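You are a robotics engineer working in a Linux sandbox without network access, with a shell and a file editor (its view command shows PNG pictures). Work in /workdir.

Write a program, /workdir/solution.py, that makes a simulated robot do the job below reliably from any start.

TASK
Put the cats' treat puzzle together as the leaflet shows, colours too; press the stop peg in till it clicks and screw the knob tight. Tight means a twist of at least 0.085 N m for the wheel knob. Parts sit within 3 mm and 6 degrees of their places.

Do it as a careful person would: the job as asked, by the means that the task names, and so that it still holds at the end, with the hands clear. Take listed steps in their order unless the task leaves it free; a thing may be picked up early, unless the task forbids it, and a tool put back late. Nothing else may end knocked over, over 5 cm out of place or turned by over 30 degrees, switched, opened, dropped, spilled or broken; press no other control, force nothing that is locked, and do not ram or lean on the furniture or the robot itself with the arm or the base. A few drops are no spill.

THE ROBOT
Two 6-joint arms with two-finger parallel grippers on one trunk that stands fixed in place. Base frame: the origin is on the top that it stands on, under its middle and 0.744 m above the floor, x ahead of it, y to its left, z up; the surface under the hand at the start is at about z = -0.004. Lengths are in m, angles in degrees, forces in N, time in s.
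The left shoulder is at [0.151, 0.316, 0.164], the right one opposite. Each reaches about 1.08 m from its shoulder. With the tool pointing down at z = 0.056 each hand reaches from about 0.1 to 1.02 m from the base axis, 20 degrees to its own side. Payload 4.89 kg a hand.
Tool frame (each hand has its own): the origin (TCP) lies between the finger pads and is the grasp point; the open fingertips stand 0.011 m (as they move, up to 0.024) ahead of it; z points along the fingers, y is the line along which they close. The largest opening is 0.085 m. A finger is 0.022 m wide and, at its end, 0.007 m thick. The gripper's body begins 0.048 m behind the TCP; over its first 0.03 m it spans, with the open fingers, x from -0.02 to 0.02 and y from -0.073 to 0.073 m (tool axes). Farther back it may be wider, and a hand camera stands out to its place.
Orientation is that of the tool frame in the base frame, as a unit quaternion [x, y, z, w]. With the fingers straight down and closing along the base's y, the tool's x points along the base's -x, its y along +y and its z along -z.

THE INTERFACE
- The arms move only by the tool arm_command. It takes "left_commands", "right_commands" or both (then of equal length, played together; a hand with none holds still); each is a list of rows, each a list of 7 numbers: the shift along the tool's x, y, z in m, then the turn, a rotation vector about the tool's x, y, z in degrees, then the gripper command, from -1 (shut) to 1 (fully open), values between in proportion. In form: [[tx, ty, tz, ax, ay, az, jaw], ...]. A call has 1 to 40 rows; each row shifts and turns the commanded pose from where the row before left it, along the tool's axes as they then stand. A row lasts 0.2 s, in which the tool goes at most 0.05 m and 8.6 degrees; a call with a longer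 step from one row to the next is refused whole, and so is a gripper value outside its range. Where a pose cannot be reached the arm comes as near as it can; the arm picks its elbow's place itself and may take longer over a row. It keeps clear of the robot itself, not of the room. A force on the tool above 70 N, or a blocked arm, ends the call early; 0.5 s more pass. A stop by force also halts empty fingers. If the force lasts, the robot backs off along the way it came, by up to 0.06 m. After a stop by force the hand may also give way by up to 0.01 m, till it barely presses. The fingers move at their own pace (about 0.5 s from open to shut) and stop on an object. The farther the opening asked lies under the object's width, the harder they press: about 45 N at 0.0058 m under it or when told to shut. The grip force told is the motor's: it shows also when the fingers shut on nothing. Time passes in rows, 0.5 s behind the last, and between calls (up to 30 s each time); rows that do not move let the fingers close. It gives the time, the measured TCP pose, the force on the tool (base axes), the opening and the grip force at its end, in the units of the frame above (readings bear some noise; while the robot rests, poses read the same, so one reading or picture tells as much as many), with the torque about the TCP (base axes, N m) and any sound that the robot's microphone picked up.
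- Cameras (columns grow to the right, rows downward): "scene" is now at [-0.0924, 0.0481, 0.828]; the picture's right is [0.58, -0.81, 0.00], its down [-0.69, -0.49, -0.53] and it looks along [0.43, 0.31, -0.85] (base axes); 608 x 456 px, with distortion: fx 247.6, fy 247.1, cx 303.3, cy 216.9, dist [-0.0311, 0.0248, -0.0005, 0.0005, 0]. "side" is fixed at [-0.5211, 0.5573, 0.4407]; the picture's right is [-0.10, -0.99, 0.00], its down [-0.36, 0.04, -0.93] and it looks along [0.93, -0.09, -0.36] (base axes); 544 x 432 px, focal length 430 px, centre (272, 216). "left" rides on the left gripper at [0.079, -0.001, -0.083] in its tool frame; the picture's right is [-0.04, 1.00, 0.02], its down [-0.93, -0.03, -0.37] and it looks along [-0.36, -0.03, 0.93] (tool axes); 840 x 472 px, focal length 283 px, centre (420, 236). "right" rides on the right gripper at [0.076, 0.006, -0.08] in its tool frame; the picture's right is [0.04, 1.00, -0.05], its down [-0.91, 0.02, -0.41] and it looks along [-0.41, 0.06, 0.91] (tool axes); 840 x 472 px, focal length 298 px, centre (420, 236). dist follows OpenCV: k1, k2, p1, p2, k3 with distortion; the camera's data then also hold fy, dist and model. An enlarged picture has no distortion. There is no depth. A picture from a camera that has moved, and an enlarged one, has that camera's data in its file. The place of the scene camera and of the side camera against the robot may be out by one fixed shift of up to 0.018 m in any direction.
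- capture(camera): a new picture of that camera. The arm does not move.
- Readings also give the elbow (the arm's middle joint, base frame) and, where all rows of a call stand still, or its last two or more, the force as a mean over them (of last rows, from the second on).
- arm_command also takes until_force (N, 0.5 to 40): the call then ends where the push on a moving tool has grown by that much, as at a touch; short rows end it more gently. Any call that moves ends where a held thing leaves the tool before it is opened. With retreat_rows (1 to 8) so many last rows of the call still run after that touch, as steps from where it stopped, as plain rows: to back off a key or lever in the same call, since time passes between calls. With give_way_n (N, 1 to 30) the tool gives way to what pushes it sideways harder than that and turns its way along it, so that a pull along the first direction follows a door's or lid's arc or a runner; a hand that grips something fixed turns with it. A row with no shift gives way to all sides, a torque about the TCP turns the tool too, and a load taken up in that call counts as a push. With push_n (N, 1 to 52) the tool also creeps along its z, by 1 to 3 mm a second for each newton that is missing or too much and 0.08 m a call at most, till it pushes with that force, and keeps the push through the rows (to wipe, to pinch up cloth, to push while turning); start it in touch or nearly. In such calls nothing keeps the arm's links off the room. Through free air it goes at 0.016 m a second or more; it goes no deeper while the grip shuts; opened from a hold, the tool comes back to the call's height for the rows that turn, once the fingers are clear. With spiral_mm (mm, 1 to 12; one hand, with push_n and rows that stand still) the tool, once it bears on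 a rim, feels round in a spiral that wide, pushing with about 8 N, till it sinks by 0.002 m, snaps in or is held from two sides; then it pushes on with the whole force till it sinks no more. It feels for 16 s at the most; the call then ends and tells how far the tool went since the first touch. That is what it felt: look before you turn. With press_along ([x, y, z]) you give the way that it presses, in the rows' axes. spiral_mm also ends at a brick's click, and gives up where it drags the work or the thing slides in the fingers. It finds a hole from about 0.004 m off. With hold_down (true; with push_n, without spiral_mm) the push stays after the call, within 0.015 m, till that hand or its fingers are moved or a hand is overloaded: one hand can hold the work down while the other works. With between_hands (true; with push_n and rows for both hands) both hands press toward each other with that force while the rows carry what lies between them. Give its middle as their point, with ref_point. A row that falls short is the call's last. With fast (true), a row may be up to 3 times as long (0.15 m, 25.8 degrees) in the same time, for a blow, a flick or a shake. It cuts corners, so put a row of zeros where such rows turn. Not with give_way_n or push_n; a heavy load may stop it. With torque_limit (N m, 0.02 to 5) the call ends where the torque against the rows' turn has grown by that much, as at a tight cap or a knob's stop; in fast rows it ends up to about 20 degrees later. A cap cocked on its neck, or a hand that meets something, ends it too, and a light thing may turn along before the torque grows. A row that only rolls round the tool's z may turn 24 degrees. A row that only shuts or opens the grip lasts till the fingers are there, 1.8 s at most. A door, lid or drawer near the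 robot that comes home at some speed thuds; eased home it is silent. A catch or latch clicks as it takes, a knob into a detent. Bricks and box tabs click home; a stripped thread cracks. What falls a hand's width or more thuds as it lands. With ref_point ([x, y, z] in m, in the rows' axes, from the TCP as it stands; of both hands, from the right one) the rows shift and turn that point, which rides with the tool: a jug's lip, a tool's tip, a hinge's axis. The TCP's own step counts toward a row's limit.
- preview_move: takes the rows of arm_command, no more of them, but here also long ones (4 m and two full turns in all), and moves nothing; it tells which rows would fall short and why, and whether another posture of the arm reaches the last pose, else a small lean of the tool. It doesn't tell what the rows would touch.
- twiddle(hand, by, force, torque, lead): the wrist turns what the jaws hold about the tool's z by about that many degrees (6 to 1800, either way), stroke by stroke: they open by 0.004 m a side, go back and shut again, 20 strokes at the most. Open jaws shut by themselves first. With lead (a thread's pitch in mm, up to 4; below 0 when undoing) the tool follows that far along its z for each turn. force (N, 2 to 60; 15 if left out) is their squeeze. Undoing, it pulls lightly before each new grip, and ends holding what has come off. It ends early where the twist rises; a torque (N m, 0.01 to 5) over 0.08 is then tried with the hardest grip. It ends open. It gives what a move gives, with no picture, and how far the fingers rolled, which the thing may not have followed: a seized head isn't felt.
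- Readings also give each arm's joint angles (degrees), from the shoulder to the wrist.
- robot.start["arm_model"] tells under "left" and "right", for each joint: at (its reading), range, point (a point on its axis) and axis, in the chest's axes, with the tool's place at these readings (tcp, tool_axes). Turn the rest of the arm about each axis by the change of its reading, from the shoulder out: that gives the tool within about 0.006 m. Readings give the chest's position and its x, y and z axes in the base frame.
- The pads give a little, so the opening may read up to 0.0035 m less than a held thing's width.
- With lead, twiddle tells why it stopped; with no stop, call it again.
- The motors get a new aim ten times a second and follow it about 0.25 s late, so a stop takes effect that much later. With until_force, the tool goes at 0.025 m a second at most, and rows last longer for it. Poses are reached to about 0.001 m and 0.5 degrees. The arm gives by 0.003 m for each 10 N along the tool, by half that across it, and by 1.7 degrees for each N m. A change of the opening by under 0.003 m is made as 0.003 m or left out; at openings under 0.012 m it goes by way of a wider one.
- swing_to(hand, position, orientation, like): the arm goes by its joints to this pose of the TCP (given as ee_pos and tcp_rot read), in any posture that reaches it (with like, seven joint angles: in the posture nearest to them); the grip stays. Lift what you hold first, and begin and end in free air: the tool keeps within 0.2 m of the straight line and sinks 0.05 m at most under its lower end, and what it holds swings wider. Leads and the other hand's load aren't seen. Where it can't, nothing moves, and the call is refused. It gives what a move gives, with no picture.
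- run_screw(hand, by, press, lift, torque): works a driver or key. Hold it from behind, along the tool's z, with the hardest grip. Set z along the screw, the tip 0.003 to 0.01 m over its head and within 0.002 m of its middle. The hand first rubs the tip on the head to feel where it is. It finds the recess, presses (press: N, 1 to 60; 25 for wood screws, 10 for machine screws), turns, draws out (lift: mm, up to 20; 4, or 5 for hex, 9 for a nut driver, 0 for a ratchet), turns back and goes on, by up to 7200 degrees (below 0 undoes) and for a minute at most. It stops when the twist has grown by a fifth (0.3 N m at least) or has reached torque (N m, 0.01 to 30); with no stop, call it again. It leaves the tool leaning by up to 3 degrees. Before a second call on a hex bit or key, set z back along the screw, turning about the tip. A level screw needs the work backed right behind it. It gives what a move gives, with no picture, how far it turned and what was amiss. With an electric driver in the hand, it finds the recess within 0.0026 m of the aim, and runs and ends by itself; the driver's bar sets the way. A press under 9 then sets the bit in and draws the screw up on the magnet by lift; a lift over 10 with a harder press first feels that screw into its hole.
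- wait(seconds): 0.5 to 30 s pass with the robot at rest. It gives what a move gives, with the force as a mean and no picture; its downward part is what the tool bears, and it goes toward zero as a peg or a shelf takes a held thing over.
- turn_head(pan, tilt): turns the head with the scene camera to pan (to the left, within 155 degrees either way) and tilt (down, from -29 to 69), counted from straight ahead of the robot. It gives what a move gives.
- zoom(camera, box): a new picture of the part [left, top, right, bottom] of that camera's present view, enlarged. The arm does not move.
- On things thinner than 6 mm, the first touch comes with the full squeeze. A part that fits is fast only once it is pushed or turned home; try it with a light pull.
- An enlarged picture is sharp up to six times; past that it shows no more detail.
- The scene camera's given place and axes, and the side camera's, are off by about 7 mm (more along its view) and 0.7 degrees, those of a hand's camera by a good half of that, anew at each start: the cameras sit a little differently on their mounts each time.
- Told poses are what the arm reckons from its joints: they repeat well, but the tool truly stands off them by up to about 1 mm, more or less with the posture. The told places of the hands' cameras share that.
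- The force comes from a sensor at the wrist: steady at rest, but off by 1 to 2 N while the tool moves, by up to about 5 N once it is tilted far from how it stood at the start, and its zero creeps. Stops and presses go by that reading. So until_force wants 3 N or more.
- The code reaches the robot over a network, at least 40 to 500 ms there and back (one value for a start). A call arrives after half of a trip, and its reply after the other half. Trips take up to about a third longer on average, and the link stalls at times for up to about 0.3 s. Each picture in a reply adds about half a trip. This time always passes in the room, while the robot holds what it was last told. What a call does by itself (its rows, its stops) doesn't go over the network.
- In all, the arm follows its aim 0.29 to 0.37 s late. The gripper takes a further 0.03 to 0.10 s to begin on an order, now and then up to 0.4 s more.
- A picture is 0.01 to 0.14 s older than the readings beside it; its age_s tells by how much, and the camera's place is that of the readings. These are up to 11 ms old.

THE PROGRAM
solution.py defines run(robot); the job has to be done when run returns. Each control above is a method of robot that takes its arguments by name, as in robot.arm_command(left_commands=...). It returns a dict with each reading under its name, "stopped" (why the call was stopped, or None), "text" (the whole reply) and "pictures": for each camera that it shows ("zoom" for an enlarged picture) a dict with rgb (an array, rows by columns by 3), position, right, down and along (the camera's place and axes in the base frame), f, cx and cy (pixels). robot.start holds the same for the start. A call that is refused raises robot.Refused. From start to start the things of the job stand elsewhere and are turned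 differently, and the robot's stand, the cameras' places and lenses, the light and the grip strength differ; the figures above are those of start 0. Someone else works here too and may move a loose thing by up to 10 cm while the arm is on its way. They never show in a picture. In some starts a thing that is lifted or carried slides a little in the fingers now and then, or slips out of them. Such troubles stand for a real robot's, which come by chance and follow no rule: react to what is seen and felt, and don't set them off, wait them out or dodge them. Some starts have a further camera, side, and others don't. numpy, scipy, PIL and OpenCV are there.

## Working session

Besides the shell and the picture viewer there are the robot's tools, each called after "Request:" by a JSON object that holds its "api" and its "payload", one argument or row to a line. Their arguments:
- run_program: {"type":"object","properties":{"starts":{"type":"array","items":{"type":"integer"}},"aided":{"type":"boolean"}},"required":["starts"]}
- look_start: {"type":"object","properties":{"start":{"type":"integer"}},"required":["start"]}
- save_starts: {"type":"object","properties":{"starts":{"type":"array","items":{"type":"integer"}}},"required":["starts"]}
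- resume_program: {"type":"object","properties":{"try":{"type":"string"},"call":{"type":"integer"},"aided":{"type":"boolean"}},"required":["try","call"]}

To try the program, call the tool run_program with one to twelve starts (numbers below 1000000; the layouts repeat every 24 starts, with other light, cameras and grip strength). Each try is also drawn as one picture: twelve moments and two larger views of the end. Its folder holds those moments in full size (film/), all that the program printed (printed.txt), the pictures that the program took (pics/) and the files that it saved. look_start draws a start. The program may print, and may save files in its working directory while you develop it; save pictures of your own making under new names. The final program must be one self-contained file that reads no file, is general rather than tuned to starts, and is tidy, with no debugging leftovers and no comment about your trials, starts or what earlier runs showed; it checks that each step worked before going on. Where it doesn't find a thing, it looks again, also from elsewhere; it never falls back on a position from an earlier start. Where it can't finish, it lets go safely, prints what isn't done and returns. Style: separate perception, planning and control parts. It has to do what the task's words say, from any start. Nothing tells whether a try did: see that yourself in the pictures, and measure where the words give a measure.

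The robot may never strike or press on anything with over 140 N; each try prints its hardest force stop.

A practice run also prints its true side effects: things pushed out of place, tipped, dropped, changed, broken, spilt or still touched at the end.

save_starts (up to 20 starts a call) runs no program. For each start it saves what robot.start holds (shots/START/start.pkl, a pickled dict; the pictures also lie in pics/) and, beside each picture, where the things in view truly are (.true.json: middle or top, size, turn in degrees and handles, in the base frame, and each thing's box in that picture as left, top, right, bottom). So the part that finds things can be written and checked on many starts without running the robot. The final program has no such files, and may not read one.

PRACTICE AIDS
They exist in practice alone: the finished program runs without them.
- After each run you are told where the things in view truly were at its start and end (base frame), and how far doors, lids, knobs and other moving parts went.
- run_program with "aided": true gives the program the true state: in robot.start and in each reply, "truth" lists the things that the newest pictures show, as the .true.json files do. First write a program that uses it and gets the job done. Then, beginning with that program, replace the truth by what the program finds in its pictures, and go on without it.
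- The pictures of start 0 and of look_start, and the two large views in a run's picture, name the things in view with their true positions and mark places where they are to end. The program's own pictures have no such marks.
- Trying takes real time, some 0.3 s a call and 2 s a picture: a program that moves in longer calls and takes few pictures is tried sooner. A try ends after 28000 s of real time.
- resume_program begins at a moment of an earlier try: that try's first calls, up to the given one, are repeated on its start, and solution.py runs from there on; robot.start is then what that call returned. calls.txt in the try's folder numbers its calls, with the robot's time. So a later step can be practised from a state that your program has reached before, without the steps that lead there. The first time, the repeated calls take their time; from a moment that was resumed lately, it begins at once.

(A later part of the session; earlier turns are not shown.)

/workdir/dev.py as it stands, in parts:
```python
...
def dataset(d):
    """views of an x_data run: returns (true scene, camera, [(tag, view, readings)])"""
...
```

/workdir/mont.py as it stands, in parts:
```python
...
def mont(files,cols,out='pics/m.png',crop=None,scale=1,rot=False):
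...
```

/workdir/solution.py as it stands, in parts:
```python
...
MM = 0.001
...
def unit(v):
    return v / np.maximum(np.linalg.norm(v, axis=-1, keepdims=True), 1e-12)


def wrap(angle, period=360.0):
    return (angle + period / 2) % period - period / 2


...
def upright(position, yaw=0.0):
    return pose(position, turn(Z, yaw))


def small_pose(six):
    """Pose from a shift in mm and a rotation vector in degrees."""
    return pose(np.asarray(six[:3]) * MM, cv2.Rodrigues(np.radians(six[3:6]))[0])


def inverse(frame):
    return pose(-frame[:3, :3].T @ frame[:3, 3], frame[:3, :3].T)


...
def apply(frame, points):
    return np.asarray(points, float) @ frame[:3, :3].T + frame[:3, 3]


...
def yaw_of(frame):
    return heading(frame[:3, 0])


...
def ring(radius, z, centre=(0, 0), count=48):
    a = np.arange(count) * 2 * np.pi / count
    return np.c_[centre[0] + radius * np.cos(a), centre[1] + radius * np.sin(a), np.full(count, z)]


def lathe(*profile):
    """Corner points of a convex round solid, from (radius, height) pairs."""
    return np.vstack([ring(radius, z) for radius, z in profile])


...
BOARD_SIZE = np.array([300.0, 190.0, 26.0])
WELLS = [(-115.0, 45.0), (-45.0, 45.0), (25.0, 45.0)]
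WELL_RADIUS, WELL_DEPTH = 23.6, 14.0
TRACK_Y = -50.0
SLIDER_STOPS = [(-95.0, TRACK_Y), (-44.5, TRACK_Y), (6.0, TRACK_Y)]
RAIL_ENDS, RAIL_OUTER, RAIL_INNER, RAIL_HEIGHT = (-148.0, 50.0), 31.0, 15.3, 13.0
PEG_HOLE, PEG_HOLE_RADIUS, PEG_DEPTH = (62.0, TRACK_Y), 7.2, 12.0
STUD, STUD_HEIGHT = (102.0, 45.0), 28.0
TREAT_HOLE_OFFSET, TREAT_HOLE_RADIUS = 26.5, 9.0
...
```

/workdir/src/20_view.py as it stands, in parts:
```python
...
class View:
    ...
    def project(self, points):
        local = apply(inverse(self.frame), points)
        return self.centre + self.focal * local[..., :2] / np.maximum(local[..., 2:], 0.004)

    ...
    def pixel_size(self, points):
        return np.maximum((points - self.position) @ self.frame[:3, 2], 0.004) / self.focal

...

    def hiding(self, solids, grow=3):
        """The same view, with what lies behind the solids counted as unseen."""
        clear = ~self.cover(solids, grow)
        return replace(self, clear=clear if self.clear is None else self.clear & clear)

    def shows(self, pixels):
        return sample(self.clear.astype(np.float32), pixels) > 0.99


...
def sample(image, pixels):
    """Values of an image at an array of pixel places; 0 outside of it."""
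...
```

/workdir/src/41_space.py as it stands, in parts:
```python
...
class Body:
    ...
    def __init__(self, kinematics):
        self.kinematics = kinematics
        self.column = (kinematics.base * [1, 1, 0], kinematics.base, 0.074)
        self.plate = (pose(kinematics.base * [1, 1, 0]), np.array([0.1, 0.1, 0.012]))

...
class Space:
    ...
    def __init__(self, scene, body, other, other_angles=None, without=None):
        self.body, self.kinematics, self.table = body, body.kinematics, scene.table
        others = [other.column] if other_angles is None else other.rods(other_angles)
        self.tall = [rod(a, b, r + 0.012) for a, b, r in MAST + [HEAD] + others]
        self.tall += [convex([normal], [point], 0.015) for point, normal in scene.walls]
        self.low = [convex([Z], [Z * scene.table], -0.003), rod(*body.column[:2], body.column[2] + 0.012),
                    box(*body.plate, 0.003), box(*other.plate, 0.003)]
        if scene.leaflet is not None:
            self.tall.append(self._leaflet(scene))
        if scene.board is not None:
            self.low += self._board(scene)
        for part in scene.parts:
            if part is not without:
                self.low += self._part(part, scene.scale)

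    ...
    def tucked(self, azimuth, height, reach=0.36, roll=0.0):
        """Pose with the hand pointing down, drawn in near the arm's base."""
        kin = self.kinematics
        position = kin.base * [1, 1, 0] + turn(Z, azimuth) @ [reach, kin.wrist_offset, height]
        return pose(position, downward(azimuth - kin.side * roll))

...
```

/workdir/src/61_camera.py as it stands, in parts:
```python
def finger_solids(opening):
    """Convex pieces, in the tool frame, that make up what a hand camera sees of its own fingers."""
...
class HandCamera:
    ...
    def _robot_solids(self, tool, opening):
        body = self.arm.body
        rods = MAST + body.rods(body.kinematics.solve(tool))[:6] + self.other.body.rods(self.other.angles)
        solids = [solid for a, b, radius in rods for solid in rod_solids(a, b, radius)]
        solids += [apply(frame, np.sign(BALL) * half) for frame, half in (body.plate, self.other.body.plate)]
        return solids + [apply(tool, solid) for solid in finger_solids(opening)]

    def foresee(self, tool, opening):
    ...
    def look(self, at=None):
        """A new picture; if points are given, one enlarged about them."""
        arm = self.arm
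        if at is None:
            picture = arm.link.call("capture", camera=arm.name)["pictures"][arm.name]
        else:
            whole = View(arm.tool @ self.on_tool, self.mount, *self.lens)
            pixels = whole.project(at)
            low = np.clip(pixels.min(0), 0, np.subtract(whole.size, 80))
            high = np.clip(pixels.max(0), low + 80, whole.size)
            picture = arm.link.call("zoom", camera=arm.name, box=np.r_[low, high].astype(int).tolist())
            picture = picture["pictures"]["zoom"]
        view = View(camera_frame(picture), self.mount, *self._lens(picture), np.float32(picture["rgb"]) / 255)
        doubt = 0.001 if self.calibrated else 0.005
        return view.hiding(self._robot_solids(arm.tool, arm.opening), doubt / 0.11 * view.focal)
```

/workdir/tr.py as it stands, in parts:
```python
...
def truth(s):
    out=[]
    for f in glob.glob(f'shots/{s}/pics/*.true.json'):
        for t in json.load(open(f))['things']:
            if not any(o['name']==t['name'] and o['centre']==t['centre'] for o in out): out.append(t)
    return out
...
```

View /workdir/pics/m.png

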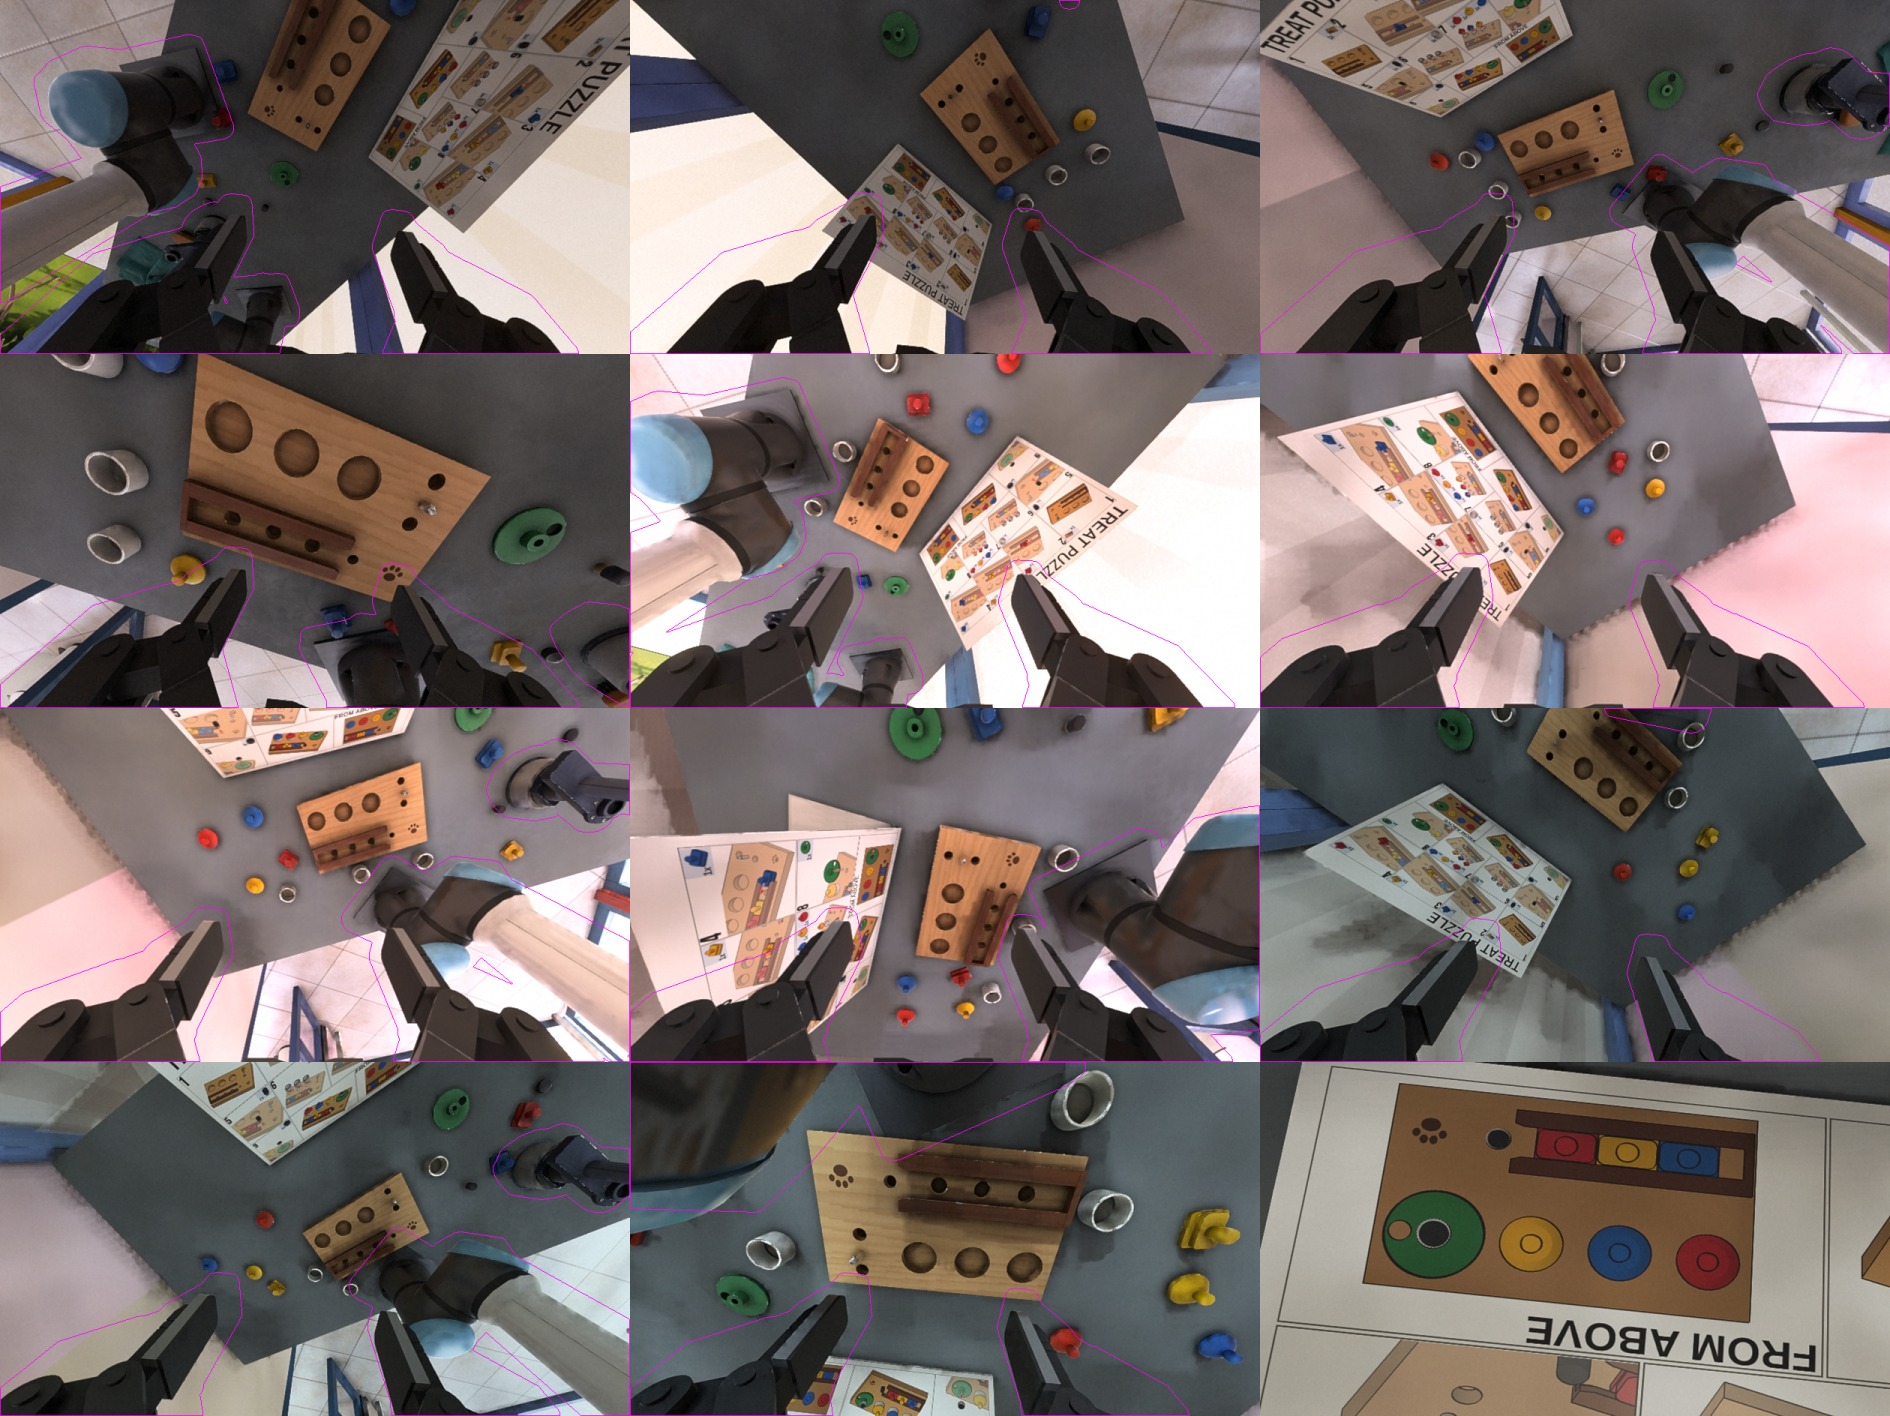

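```bash
cd /workdir
python3 - <<'E'
p='src/61_camera.py';s=open(p).read()
s=s.replace('''        return solids + [apply(tool, solid) for solid in finger_solids(opening)]
''','''        doubt = (0.001 if self.calibrated else 0.004) * np.vstack([np.eye(3), -np.eye(3)])
        return solids + [apply(tool, (solid[:, None] + doubt).reshape(-1, 3)) for solid in finger_solids(opening)]
''')
s=s.replace('''        doubt = 0.001 if self.calibrated else 0.005
        return view.hiding(self._robot_solids(arm.tool, arm.opening), doubt / 0.11 * view.focal)
''','''        return view.hiding(self._robot_solids(arm.tool, arm.opening))
''')
open(p,'w').write(s)
p='src/41_space.py';s=open(p).read()
s=s.replace("np.array([0.1, 0.1, 0.012])","np.array([0.095, 0.095, 0.012])").replace("plate, 0.003)","plate, 0.006)")
open(p,'w').write(s)
p='src/20_view.py';s=open(p).read()
s=s.replace("def hiding(self, solids, grow=3)","def hiding(self, solids, grow=2)")
s+='''def brightness(rgb):
    return np.log(rgb.mean(-1) + 0.03)


def darkness(rgb):
    return -brightness(rgb)


def chroma(rgb):
    """Colour without brightness: how much redder, and how much bluer, than green."""
    return np.log((rgb[..., ::2] + 0.03) / (rgb[..., 1:2] + 0.03))


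def warmth(rgb):
    return np.log((rgb[..., 0] + 0.03) / (rgb[..., 2] + 0.03))


@dataclass
class Edges:
    """Points on a model's edges (in mm) with where, and facing which way, a view shows them."""
    view: View
    points: np.ndarray
    pixels: np.ndarray
    normals: np.ndarray

    def __len__(self):
        return len(self.points)

    def only(self, keep):
        return Edges(self.view, self.points[keep], self.pixels[keep], self.normals[keep])

    def snapped(self, inside, reach):
        """The edges, each moved by up to reach pixels to the step at which inside(colour) falls off."""
        if not len(self):
            return self
        pace = max(0.5, reach / 14)
        span = int(np.ceil(reach / pace))
        steps = np.arange(-span - 5, span + 6) * pace
        sideways = self.normals[:, None, None, ::-1] * [1, -1] * (np.arange(-2, 3) * pace * 1.5)[:, None]
        places = self.pixels[:, None, None] + self.normals[:, None, None] * steps[:, None, None] + sideways
        colours = ndimage.gaussian_filter1d(sample(self.view.image, places).mean(2), 1.0, axis=1)
        level = inside(colours)
        fall = level[:, :-8] - level[:, 8:]
        change = np.linalg.norm(colours[:, 5:-3] - colours[:, 3:-5], axis=-1)
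        strength = np.sqrt(change) * np.clip(fall, 0, 0.4) * np.exp(-0.5 * (steps[4:-4] / reach) ** 2)
        peaks = (change[:, 1:-1] >= change[:, :-2]) & (change[:, 1:-1] > change[:, 2:])
        rows, best = np.arange(len(self)), (strength[:, 1:-1] * peaks).argmax(1) + 1
        before, at, after = change[rows, best - 1], change[rows, best], change[rows, best + 1]
        offset = steps[best + 4] + pace * np.clip((after - before) / (2 * (2 * at - before - after) + 1e-9), -1, 1)
        moved = Edges(self.view, self.points, self.pixels + self.normals * offset[:, None], self.normals)
        return moved.only(peaks[rows, best - 1] & (fall[rows, best] > 0.07) & self.view.shows(moved.pixels))

    def misfit(self, frame, scale):
        """By how many pixels the model, put at frame, misses each edge."""
        return ((self.view.project(apply(frame, self.points * scale)) - self.pixels) * self.normals).sum(-1)


def softened(errors, width):
    """Errors in units of width, with large ones shrunk so that they do not sway a fit."""
    return np.sign(errors) * np.sqrt(np.log1p((errors / width) ** 2))


'''
open(p,'w').write(s)
E
cat > src/22_board.py <<'E'
# ======================================================================================
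# Perception: the board
# ======================================================================================

def line_edge(a, b, z, spacing=4.0):
    """Rows of point and tangent along an edge that has its inside to the left."""
    a, b = np.array([*a, z], float), np.array([*b, z], float)
    points = np.linspace(a, b, int(np.linalg.norm(b - a) / spacing) + 2)[1:-1]
    return np.c_[points, np.tile(unit(b - a), (len(points), 1))]


def round_edge(centre, radii, z=0.0, count=24):
    circle, stretch = ring(1.0, 0.0, count=count), np.r_[np.broadcast_to(radii, 2), 1]
    return np.c_[circle * stretch + [*centre, z], unit(np.cross(Z, circle) * stretch)]


def box_edge(xs, ys, z):
    corners = [(xs[0], ys[0]), (xs[1], ys[0]), (xs[1], ys[1]), (xs[0], ys[1])]
    return np.vstack([line_edge(corners[k - 1], corners[k], z) for k in range(4)])


def projected(view, frame, scale, edge):
    """The part of a model's edge that a view shows."""
    pixels = view.project(apply(frame, edge[:, :3] * scale))
    along = unit(view.project(apply(frame, (edge[:, :3] + 0.1 * edge[:, 3:]) * scale)) - pixels)
    return Edges(view, edge[:, :3], pixels, along[:, ::-1] * [-1, 1]).only(view.shows(pixels))


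RAIL_SPANS = [(TRACK_Y - RAIL_OUTER, TRACK_Y - RAIL_INNER), (TRACK_Y + RAIL_INNER, TRACK_Y + RAIL_OUTER)]
BOARD_SPANS = np.outer(BOARD_SIZE[:2], [-0.5, 0.5])
BOARD_TOP, BOARD_FOOT = box_edge(*BOARD_SPANS, 0.0), box_edge(*BOARD_SPANS, -BOARD_SIZE[2])
RAIL_TOPS = np.vstack([box_edge(RAIL_ENDS, span, RAIL_HEIGHT) for span in RAIL_SPANS])
RAIL_TOPS = RAIL_TOPS[(RAIL_TOPS[:, 0] > -135) & ((RAIL_TOPS[:, 0] < 40) | (abs(RAIL_TOPS[:, 1] - TRACK_Y) > 20))]
SMALL_HOLES = ([(stop, 10.0) for stop in SLIDER_STOPS] + [(PEG_HOLE, PEG_HOLE_RADIUS)]
               + [((STUD[0], STUD[1] + side * TREAT_HOLE_OFFSET), TREAT_HOLE_RADIUS) for side in (-1, 1)])
PAW = ((118.0, -57.0), (8.0, 6.5))
BOARD_MARKS = np.vstack([round_edge(well, WELL_RADIUS, count=48) for well in WELLS]
                        + [round_edge(*mark) for mark in SMALL_HOLES + [PAW]])
BOARD_SLAB = np.array(list(itertools.product(*BOARD_SPANS, (0, -BOARD_SIZE[2]))))
BOARD_FITTINGS = ([np.array(list(itertools.product(RAIL_ENDS, span, (0, RAIL_HEIGHT)))) for span in RAIL_SPANS]
                  + [lathe((5, 0), (5, STUD_HEIGHT)) + [*STUD, 0]])


def placed_solids(solids, frame, scale):
    return [apply(frame, solid * scale) for solid in solids]


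def board_edges(view, frame, scale, reach):
    """The board's edges as found within reach (m) of where frame puts them, and how many were sought."""
    eye = apply(inverse(frame), view.position) / scale

    def facing(edge):
        return (unit(eye - edge[:, :3]) * np.cross(edge[:, 3:], Z)).sum(1)

    past_rails = view.hiding(placed_solids(BOARD_FITTINGS, frame, scale))
    outline = np.vstack([BOARD_TOP[facing(BOARD_TOP) < 0], BOARD_FOOT[facing(BOARD_FOOT) > 0.15][::3]])
    sought = [(projected(past_rails, frame, scale, outline), warmth),
              (projected(past_rails, frame, scale, BOARD_MARKS), darkness),
              (projected(view, frame, scale, RAIL_TOPS[facing(RAIL_TOPS) < 0]), darkness)]
    pixels = max(2.0, reach / view.pixel_size(frame[:3, 3]))
    return [edges.snapped(inside, pixels) for edges, inside in sought], sum(len(edges) for edges, _ in sought)


def board_agreement(view, frame, scale):
    """The share of the board's edges in a view that lie where frame puts them."""
    found, sought = board_edges(view, frame, scale, 0.001)
    close = max(1.0, 0.0004 / view.pixel_size(frame[:3, 3]))
    return sum((np.abs(edges.misfit(frame, scale)) < close).sum() for edges in found) / max(sought, 120)


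def fit_board(view, frame, scale, reaches=(0.004, 0.002, 0.001)):
    """The board's pose in one view, starting from a near guess."""
    for reach in reaches:
        found, _ = board_edges(view, frame, scale, reach)
        width = max(0.5, reach / view.pixel_size(frame[:3, 3]) / 6)

        def errors(change, frame=frame, found=found, width=width):
            moved = frame @ upright(change[:3] * MM, change[3])
            return np.concatenate([softened(edges.misfit(moved, scale), width) for edges in found] + [change / 10])
        change = least_squares(errors, np.zeros(4), diff_step=None, max_nfev=30).x
        frame = frame @ upright(change[:3] * MM, change[3])
    return frame


def calibrate(groups, frame, scale, keep_scale=False):
    """Finds how a hand camera sits, together with the board's pose and scale, from views of the board.

    The views of one group differ only by a roll of the wrist, so they share the arm's own small error.
    The camera's mount, which all these views share, is corrected in place.
    """
    mount = groups[0][0].mount
    spread = np.r_[[50] * 4, 1e-3 if keep_scale else 10, [3] * 3, [0.4] * 3,
                   ([0.4] * 3 + [0.04] * 3) * len(groups)]

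    def unpack(values):
        mount[:] = small_pose(values[5:11])
        board = frame @ upright(values[:3] * MM, values[3])
        return board, scale * (1 + values[4] / 100), [board @ small_pose(own) for own in values[11:].reshape(-1, 6)]

    seen_at = [[fit_board(view, frame, scale, (0.014, 0.008, 0.004, 0.002)) for view in group] for group in groups]
    values, size = np.zeros(len(spread)), scale
    for width in (3.0, 0.8, 0.5):
        found = [[edges for view, at in zip(group, places) for edges in board_edges(view, at, size, 0.001)[0]]
                 for group, places in zip(groups, seen_at)]

        def errors(values, found=found, width=width):
            _, size, boards = unpack(values)
            return np.concatenate([0.5 * softened(edges.misfit(board, size), width)
                                   for board, group in zip(boards, found) for edges in group] + [values / spread])
        values = least_squares(errors, values, x_scale="jac", max_nfev=25).x
        board, size, boards = unpack(values)
        seen_at = [[at] * len(group) for at, group in zip(boards, groups)]
    agreement = [board_agreement(view, at, size) for at, group in zip(boards, groups) for view in group]
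    calibrate.values, calibrate.boards = values, boards  # DEV
    return board, size, agreement


E
cat > t_cal.py <<'E'
from dev import *
import time
def cal(d):
    sc,cam,V=dataset(d)
    groups=[[v for t,v,_ in V if t=='roll'],[v for t,v,_ in V if t=='over']]+[[v] for t,v,_ in V if t=='cal']
    groups=[g for g in groups if g]
    t0=time.time();b,s,ag=calibrate(groups,sc.board,sc.scale)
    print(d,'dboard',(b[:3,3]-sc.board[:3,3])/MM,'yaw %.2f'%wrap(yaw_of(b)-yaw_of(sc.board)),'scale %.4f'%(s/sc.scale),'mount',calibrate.values[5:11],'ag',np.round(ag,2),'%.0fs'%(time.time()-t0))
    return sc,cam,V,groups,b,s
if __name__=='__main__':
    for d in sys.argv[1:]:
        sc,cam,V,groups,b,s=cal(d);print('  own',np.abs(calibrate.values[11:].reshape(-1,6)).max(0))
        pickle.dump((cam.mount,b,s),open(d+'/cal.pkl','wb'))
E
python3 t_cal.py runs/009_*
```

```text
runs/009_start0 dboard [-0.189 -0.844 -0.533] yaw 0.33 scale 1.0005 mount [ 2.371 -2.876  1.539 -0.037  0.094 -0.015] ag [0.92 0.93 0.88 0.91 0.91 0.91 0.92 0.85 0.91 0.91 0.9  0.91] 3s
  own [0.49  0.128 0.341 0.016 0.036 0.025]
runs/009_start10 dboard [ 0.28   0.029 -0.098] yaw 0.14 scale 0.9997 mount [ 1.319 -0.4    8.009 -0.062  0.16  -0.268] ag [0.86 0.84 0.87 0.87 0.91 1.   0.86 0.83 0.9  0.89 0.83 0.88] 3s
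  own [0.238 0.107 0.36  0.019 0.039 0.011]
runs/009_start12 dboard [-0.644  0.754 -0.372] yaw -0.39 scale 1.0007 mount [ 4.291 -2.429  6.975  0.09   0.109  0.06 ] ag [0.89 0.86 0.82 0.85 0.88 0.86 0.87 0.78 0.9  0.85 0.79 0.9 ] 3s
  own [0.175 0.476 0.206 0.034 0.028 0.019]
runs/009_start2 dboard [ 0.406  0.714 -0.27 ] yaw -0.21 scale 1.0028 mount [-1.694 -4.219  3.559 -0.034 -0.502 -0.057] ag [0.89 0.88 0.84 0.8  0.87 0.92 0.91 0.83 0.89 0.89 0.85 0.9 ] 3s
  own [0.436 0.13  0.191 0.018 0.032 0.015]
runs/009_start5 dboard [ 0.187  0.275 -0.122] yaw 0.11 scale 1.0017 mount [-0.42  -0.283 -0.733 -0.242 -0.18  -0.077] ag [0.86 0.85 0.74 0.84 0.89 0.75 0.88 0.75 0.86 0.84 0.79 0.88] 3s
  own [0.2   0.192 0.23  0.011 0.014 0.016]
runs/009_start7 dboard [ 0.643 -0.954 -0.436] yaw 0.34 scale 1.0016 mount [ 2.168  2.272  3.721  0.168 -0.149  0.104] ag [0.91 0.84 0.79 0.87 0.93 0.82 0.9  0.82 0.88 0.89 0.86 0.89] 2s
  own [0.186 0.522 0.256 0.042 0.035 0.015]
```

```bash
cd /workdir && ls && wc -l src/*.py && cat src/00_head.py src/10_model.py
```

```text
aid.py
an_probe.py
base.py
build.py
dev.py
lay.py
mont.py
pics
runs
shots
solution.py
src
start0
t_cal.py
tr.py
ut.py
x_data.py
x_fine.py
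x_probe.py
   88 src/00_head.py
   87 src/10_model.py
  135 src/20_view.py
  117 src/22_board.py
   82 src/40_kin.py
  197 src/41_space.py
   79 src/60_control.py
   68 src/61_camera.py
  853 total
"""Assembles the cats' treat puzzle with two arms, their hand cameras and the head camera."""
import itertools
from dataclasses import dataclass, field, replace

import cv2
import numpy as np
from scipy import ndimage
from scipy.optimize import least_squares
from scipy.spatial.transform import Rotation

MM = 0.001
X, Y, Z = np.eye(3)


class Setback(Exception):
    """A step did not work out; the job may try it again."""


# ======================================================================================
# Geometry
# ======================================================================================

def unit(v):
    return v / np.maximum(np.linalg.norm(v, axis=-1, keepdims=True), 1e-12)


def wrap(angle, period=360.0):
    return (angle + period / 2) % period - period / 2


def turn(axis, degrees):
    return Rotation.from_rotvec(np.radians(degrees) * np.asarray(axis, float)).as_matrix()


def pose(position=(0, 0, 0), axes=np.eye(3)):
    frame = np.eye(4)
    frame[:3, :3], frame[:3, 3] = axes, position
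    return frame


def upright(position, yaw=0.0):
    return pose(position, turn(Z, yaw))


def small_pose(six):
    """Pose from a shift in mm and a rotation vector in degrees."""
    return pose(np.asarray(six[:3]) * MM, cv2.Rodrigues(np.radians(six[3:6]))[0])


def inverse(frame):
    return pose(-frame[:3, :3].T @ frame[:3, 3], frame[:3, :3].T)


def shifted(frame, shift):
    return pose(frame[:3, 3] + shift, frame[:3, :3])


def apply(frame, points):
    return np.asarray(points, float) @ frame[:3, :3].T + frame[:3, 3]


def heading(vector):
    return np.degrees(np.arctan2(vector[1], vector[0]))


def yaw_of(frame):
    return heading(frame[:3, 0])


def lean_of(frame):
    return np.degrees(np.arccos(np.clip(frame[2, 2], -1, 1)))


def gap(a, b):
    """Distance and angle between two poses."""
    cosine = (np.trace(a[:3, :3].T @ b[:3, :3]) - 1) / 2
    return np.linalg.norm(a[:3, 3] - b[:3, 3]), np.degrees(np.arccos(np.clip(cosine, -1, 1)))


def straight(a, b, step=0.04, angle=8.0):
    """Poses along the straight way from a (left out) to b."""
    distance, swing = gap(a, b)
    count = int(max(1, np.ceil(distance / step), np.ceil(swing / angle)))
    spin = Rotation.from_matrix(a[:3, :3].T @ b[:3, :3]).as_rotvec()
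    return [pose(a[:3, 3] + (b[:3, 3] - a[:3, 3]) * k, a[:3, :3] @ cv2.Rodrigues(spin * k)[0])
            for k in np.arange(1, count + 1) / count]


# ======================================================================================
# What the puzzle looks like, in mm for a board 300 mm long; the true scale is measured
# ======================================================================================

def ring(radius, z, centre=(0, 0), count=48):
    a = np.arange(count) * 2 * np.pi / count
    return np.c_[centre[0] + radius * np.cos(a), centre[1] + radius * np.sin(a), np.full(count, z)]


def lathe(*profile):
    """Corner points of a convex round solid, from (radius, height) pairs."""
    return np.vstack([ring(radius, z) for radius, z in profile])


def slab(length, width, corner, low, high):
    """Corner points of a plate with rounded corners."""
    return np.vstack([ring(corner, z, (i * (length / 2 - corner), j * (width / 2 - corner)), 16)
                      for z in (low, high) for i in (-1, 1) for j in (-1, 1)])


@dataclass(eq=False)
class Shape:
    """A kind of part; its origin is the middle of the face that it stands on."""
    name: str
    solids: list          # convex pieces
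    grip_width: float
    grip_low: float       # how far down the fingertips go
    period: float = 0.0   # degrees after which it looks the same again; 0 if it is round

    def __post_init__(self):
        self.points = np.vstack(self.solids)
        self.height = self.points[:, 2].max()
        self.radius = np.linalg.norm(self.points[:, :2], axis=1).max()


SLIDER = Shape("slider", [slab(50, 44, 4, 0, 5.5), slab(49, 29, 6, 5.5, 13.5), lathe((7.5, 13.5), (7.5, 21)),
                          lathe((7.5, 21), (9.5, 24), (9.5, 32), (7.5, 34))], 19, 17, 180)
CUP = Shape("cup", [lathe((21, 0), (23, 2), (23, 29), (22, 30))], 46, 18)
DOME = Shape("dome", [lathe((17, 0), (19, 2), (19, 7)), lathe((25, 7), (25, 10), (16, 18), (7, 21)),
                      lathe((7, 21), (8.5, 23), (8.5, 33), (6.5, 35))], 17, 23)
PEG = Shape("stop peg", [lathe((5.5, 0), (7, 2), (7, 12)), lathe((10, 12), (10, 28), (8, 30))], 20, 15)
WHEEL = Shape("wheel", [lathe((40, 0), (40, 5), (39, 6)), lathe((12, 6), (12, 17), (11, 18))], 24, 8, 360)
KNOB = Shape("knob", [lathe((13.5, 0), (13.5, 17))], 27, 5)

BOARD_SIZE = np.array([300.0, 190.0, 26.0])
WELLS = [(-115.0, 45.0), (-45.0, 45.0), (25.0, 45.0)]
WELL_RADIUS, WELL_DEPTH = 23.6, 14.0
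TRACK_Y = -50.0
SLIDER_STOPS = [(-95.0, TRACK_Y), (-44.5, TRACK_Y), (6.0, TRACK_Y)]
RAIL_ENDS, RAIL_OUTER, RAIL_INNER, RAIL_HEIGHT = (-148.0, 50.0), 31.0, 15.3, 13.0
PEG_HOLE, PEG_HOLE_RADIUS, PEG_DEPTH = (62.0, TRACK_Y), 7.2, 12.0
STUD, STUD_HEIGHT = (102.0, 45.0), 28.0
TREAT_HOLE_OFFSET, TREAT_HOLE_RADIUS = 26.5, 9.0
DOME_DEPTH = 7.0

# The leaflet is measured in its own width; its origin is the middle of its lower edge.
LEAFLET_LEAN, LEAFLET_HEIGHT, LEAFLET_DEPTH = 54.0, 0.775, 0.46


@dataclass(eq=False)
class Part:
    shape: Shape
    colour: str
    frame: np.ndarray
    score: float = 1.0
    fitted: bool = False

    @property
    def position(self):
        return self.frame[:3, 3]


@dataclass
class Scene:
    """All that is known of the table. The board's origin is the middle of its top face."""
    table: float = 0.0
    scale: float = MM
    board: np.ndarray = None
    leaflet: np.ndarray = None
    leaflet_width: float = 0.0
    walls: list = field(default_factory=list)
    parts: list = field(default_factory=list)

    def on_board(self, place, height=0.0, yaw=0.0):
        return self.board @ upright(np.array([*place, height]) * self.scale, yaw)
```

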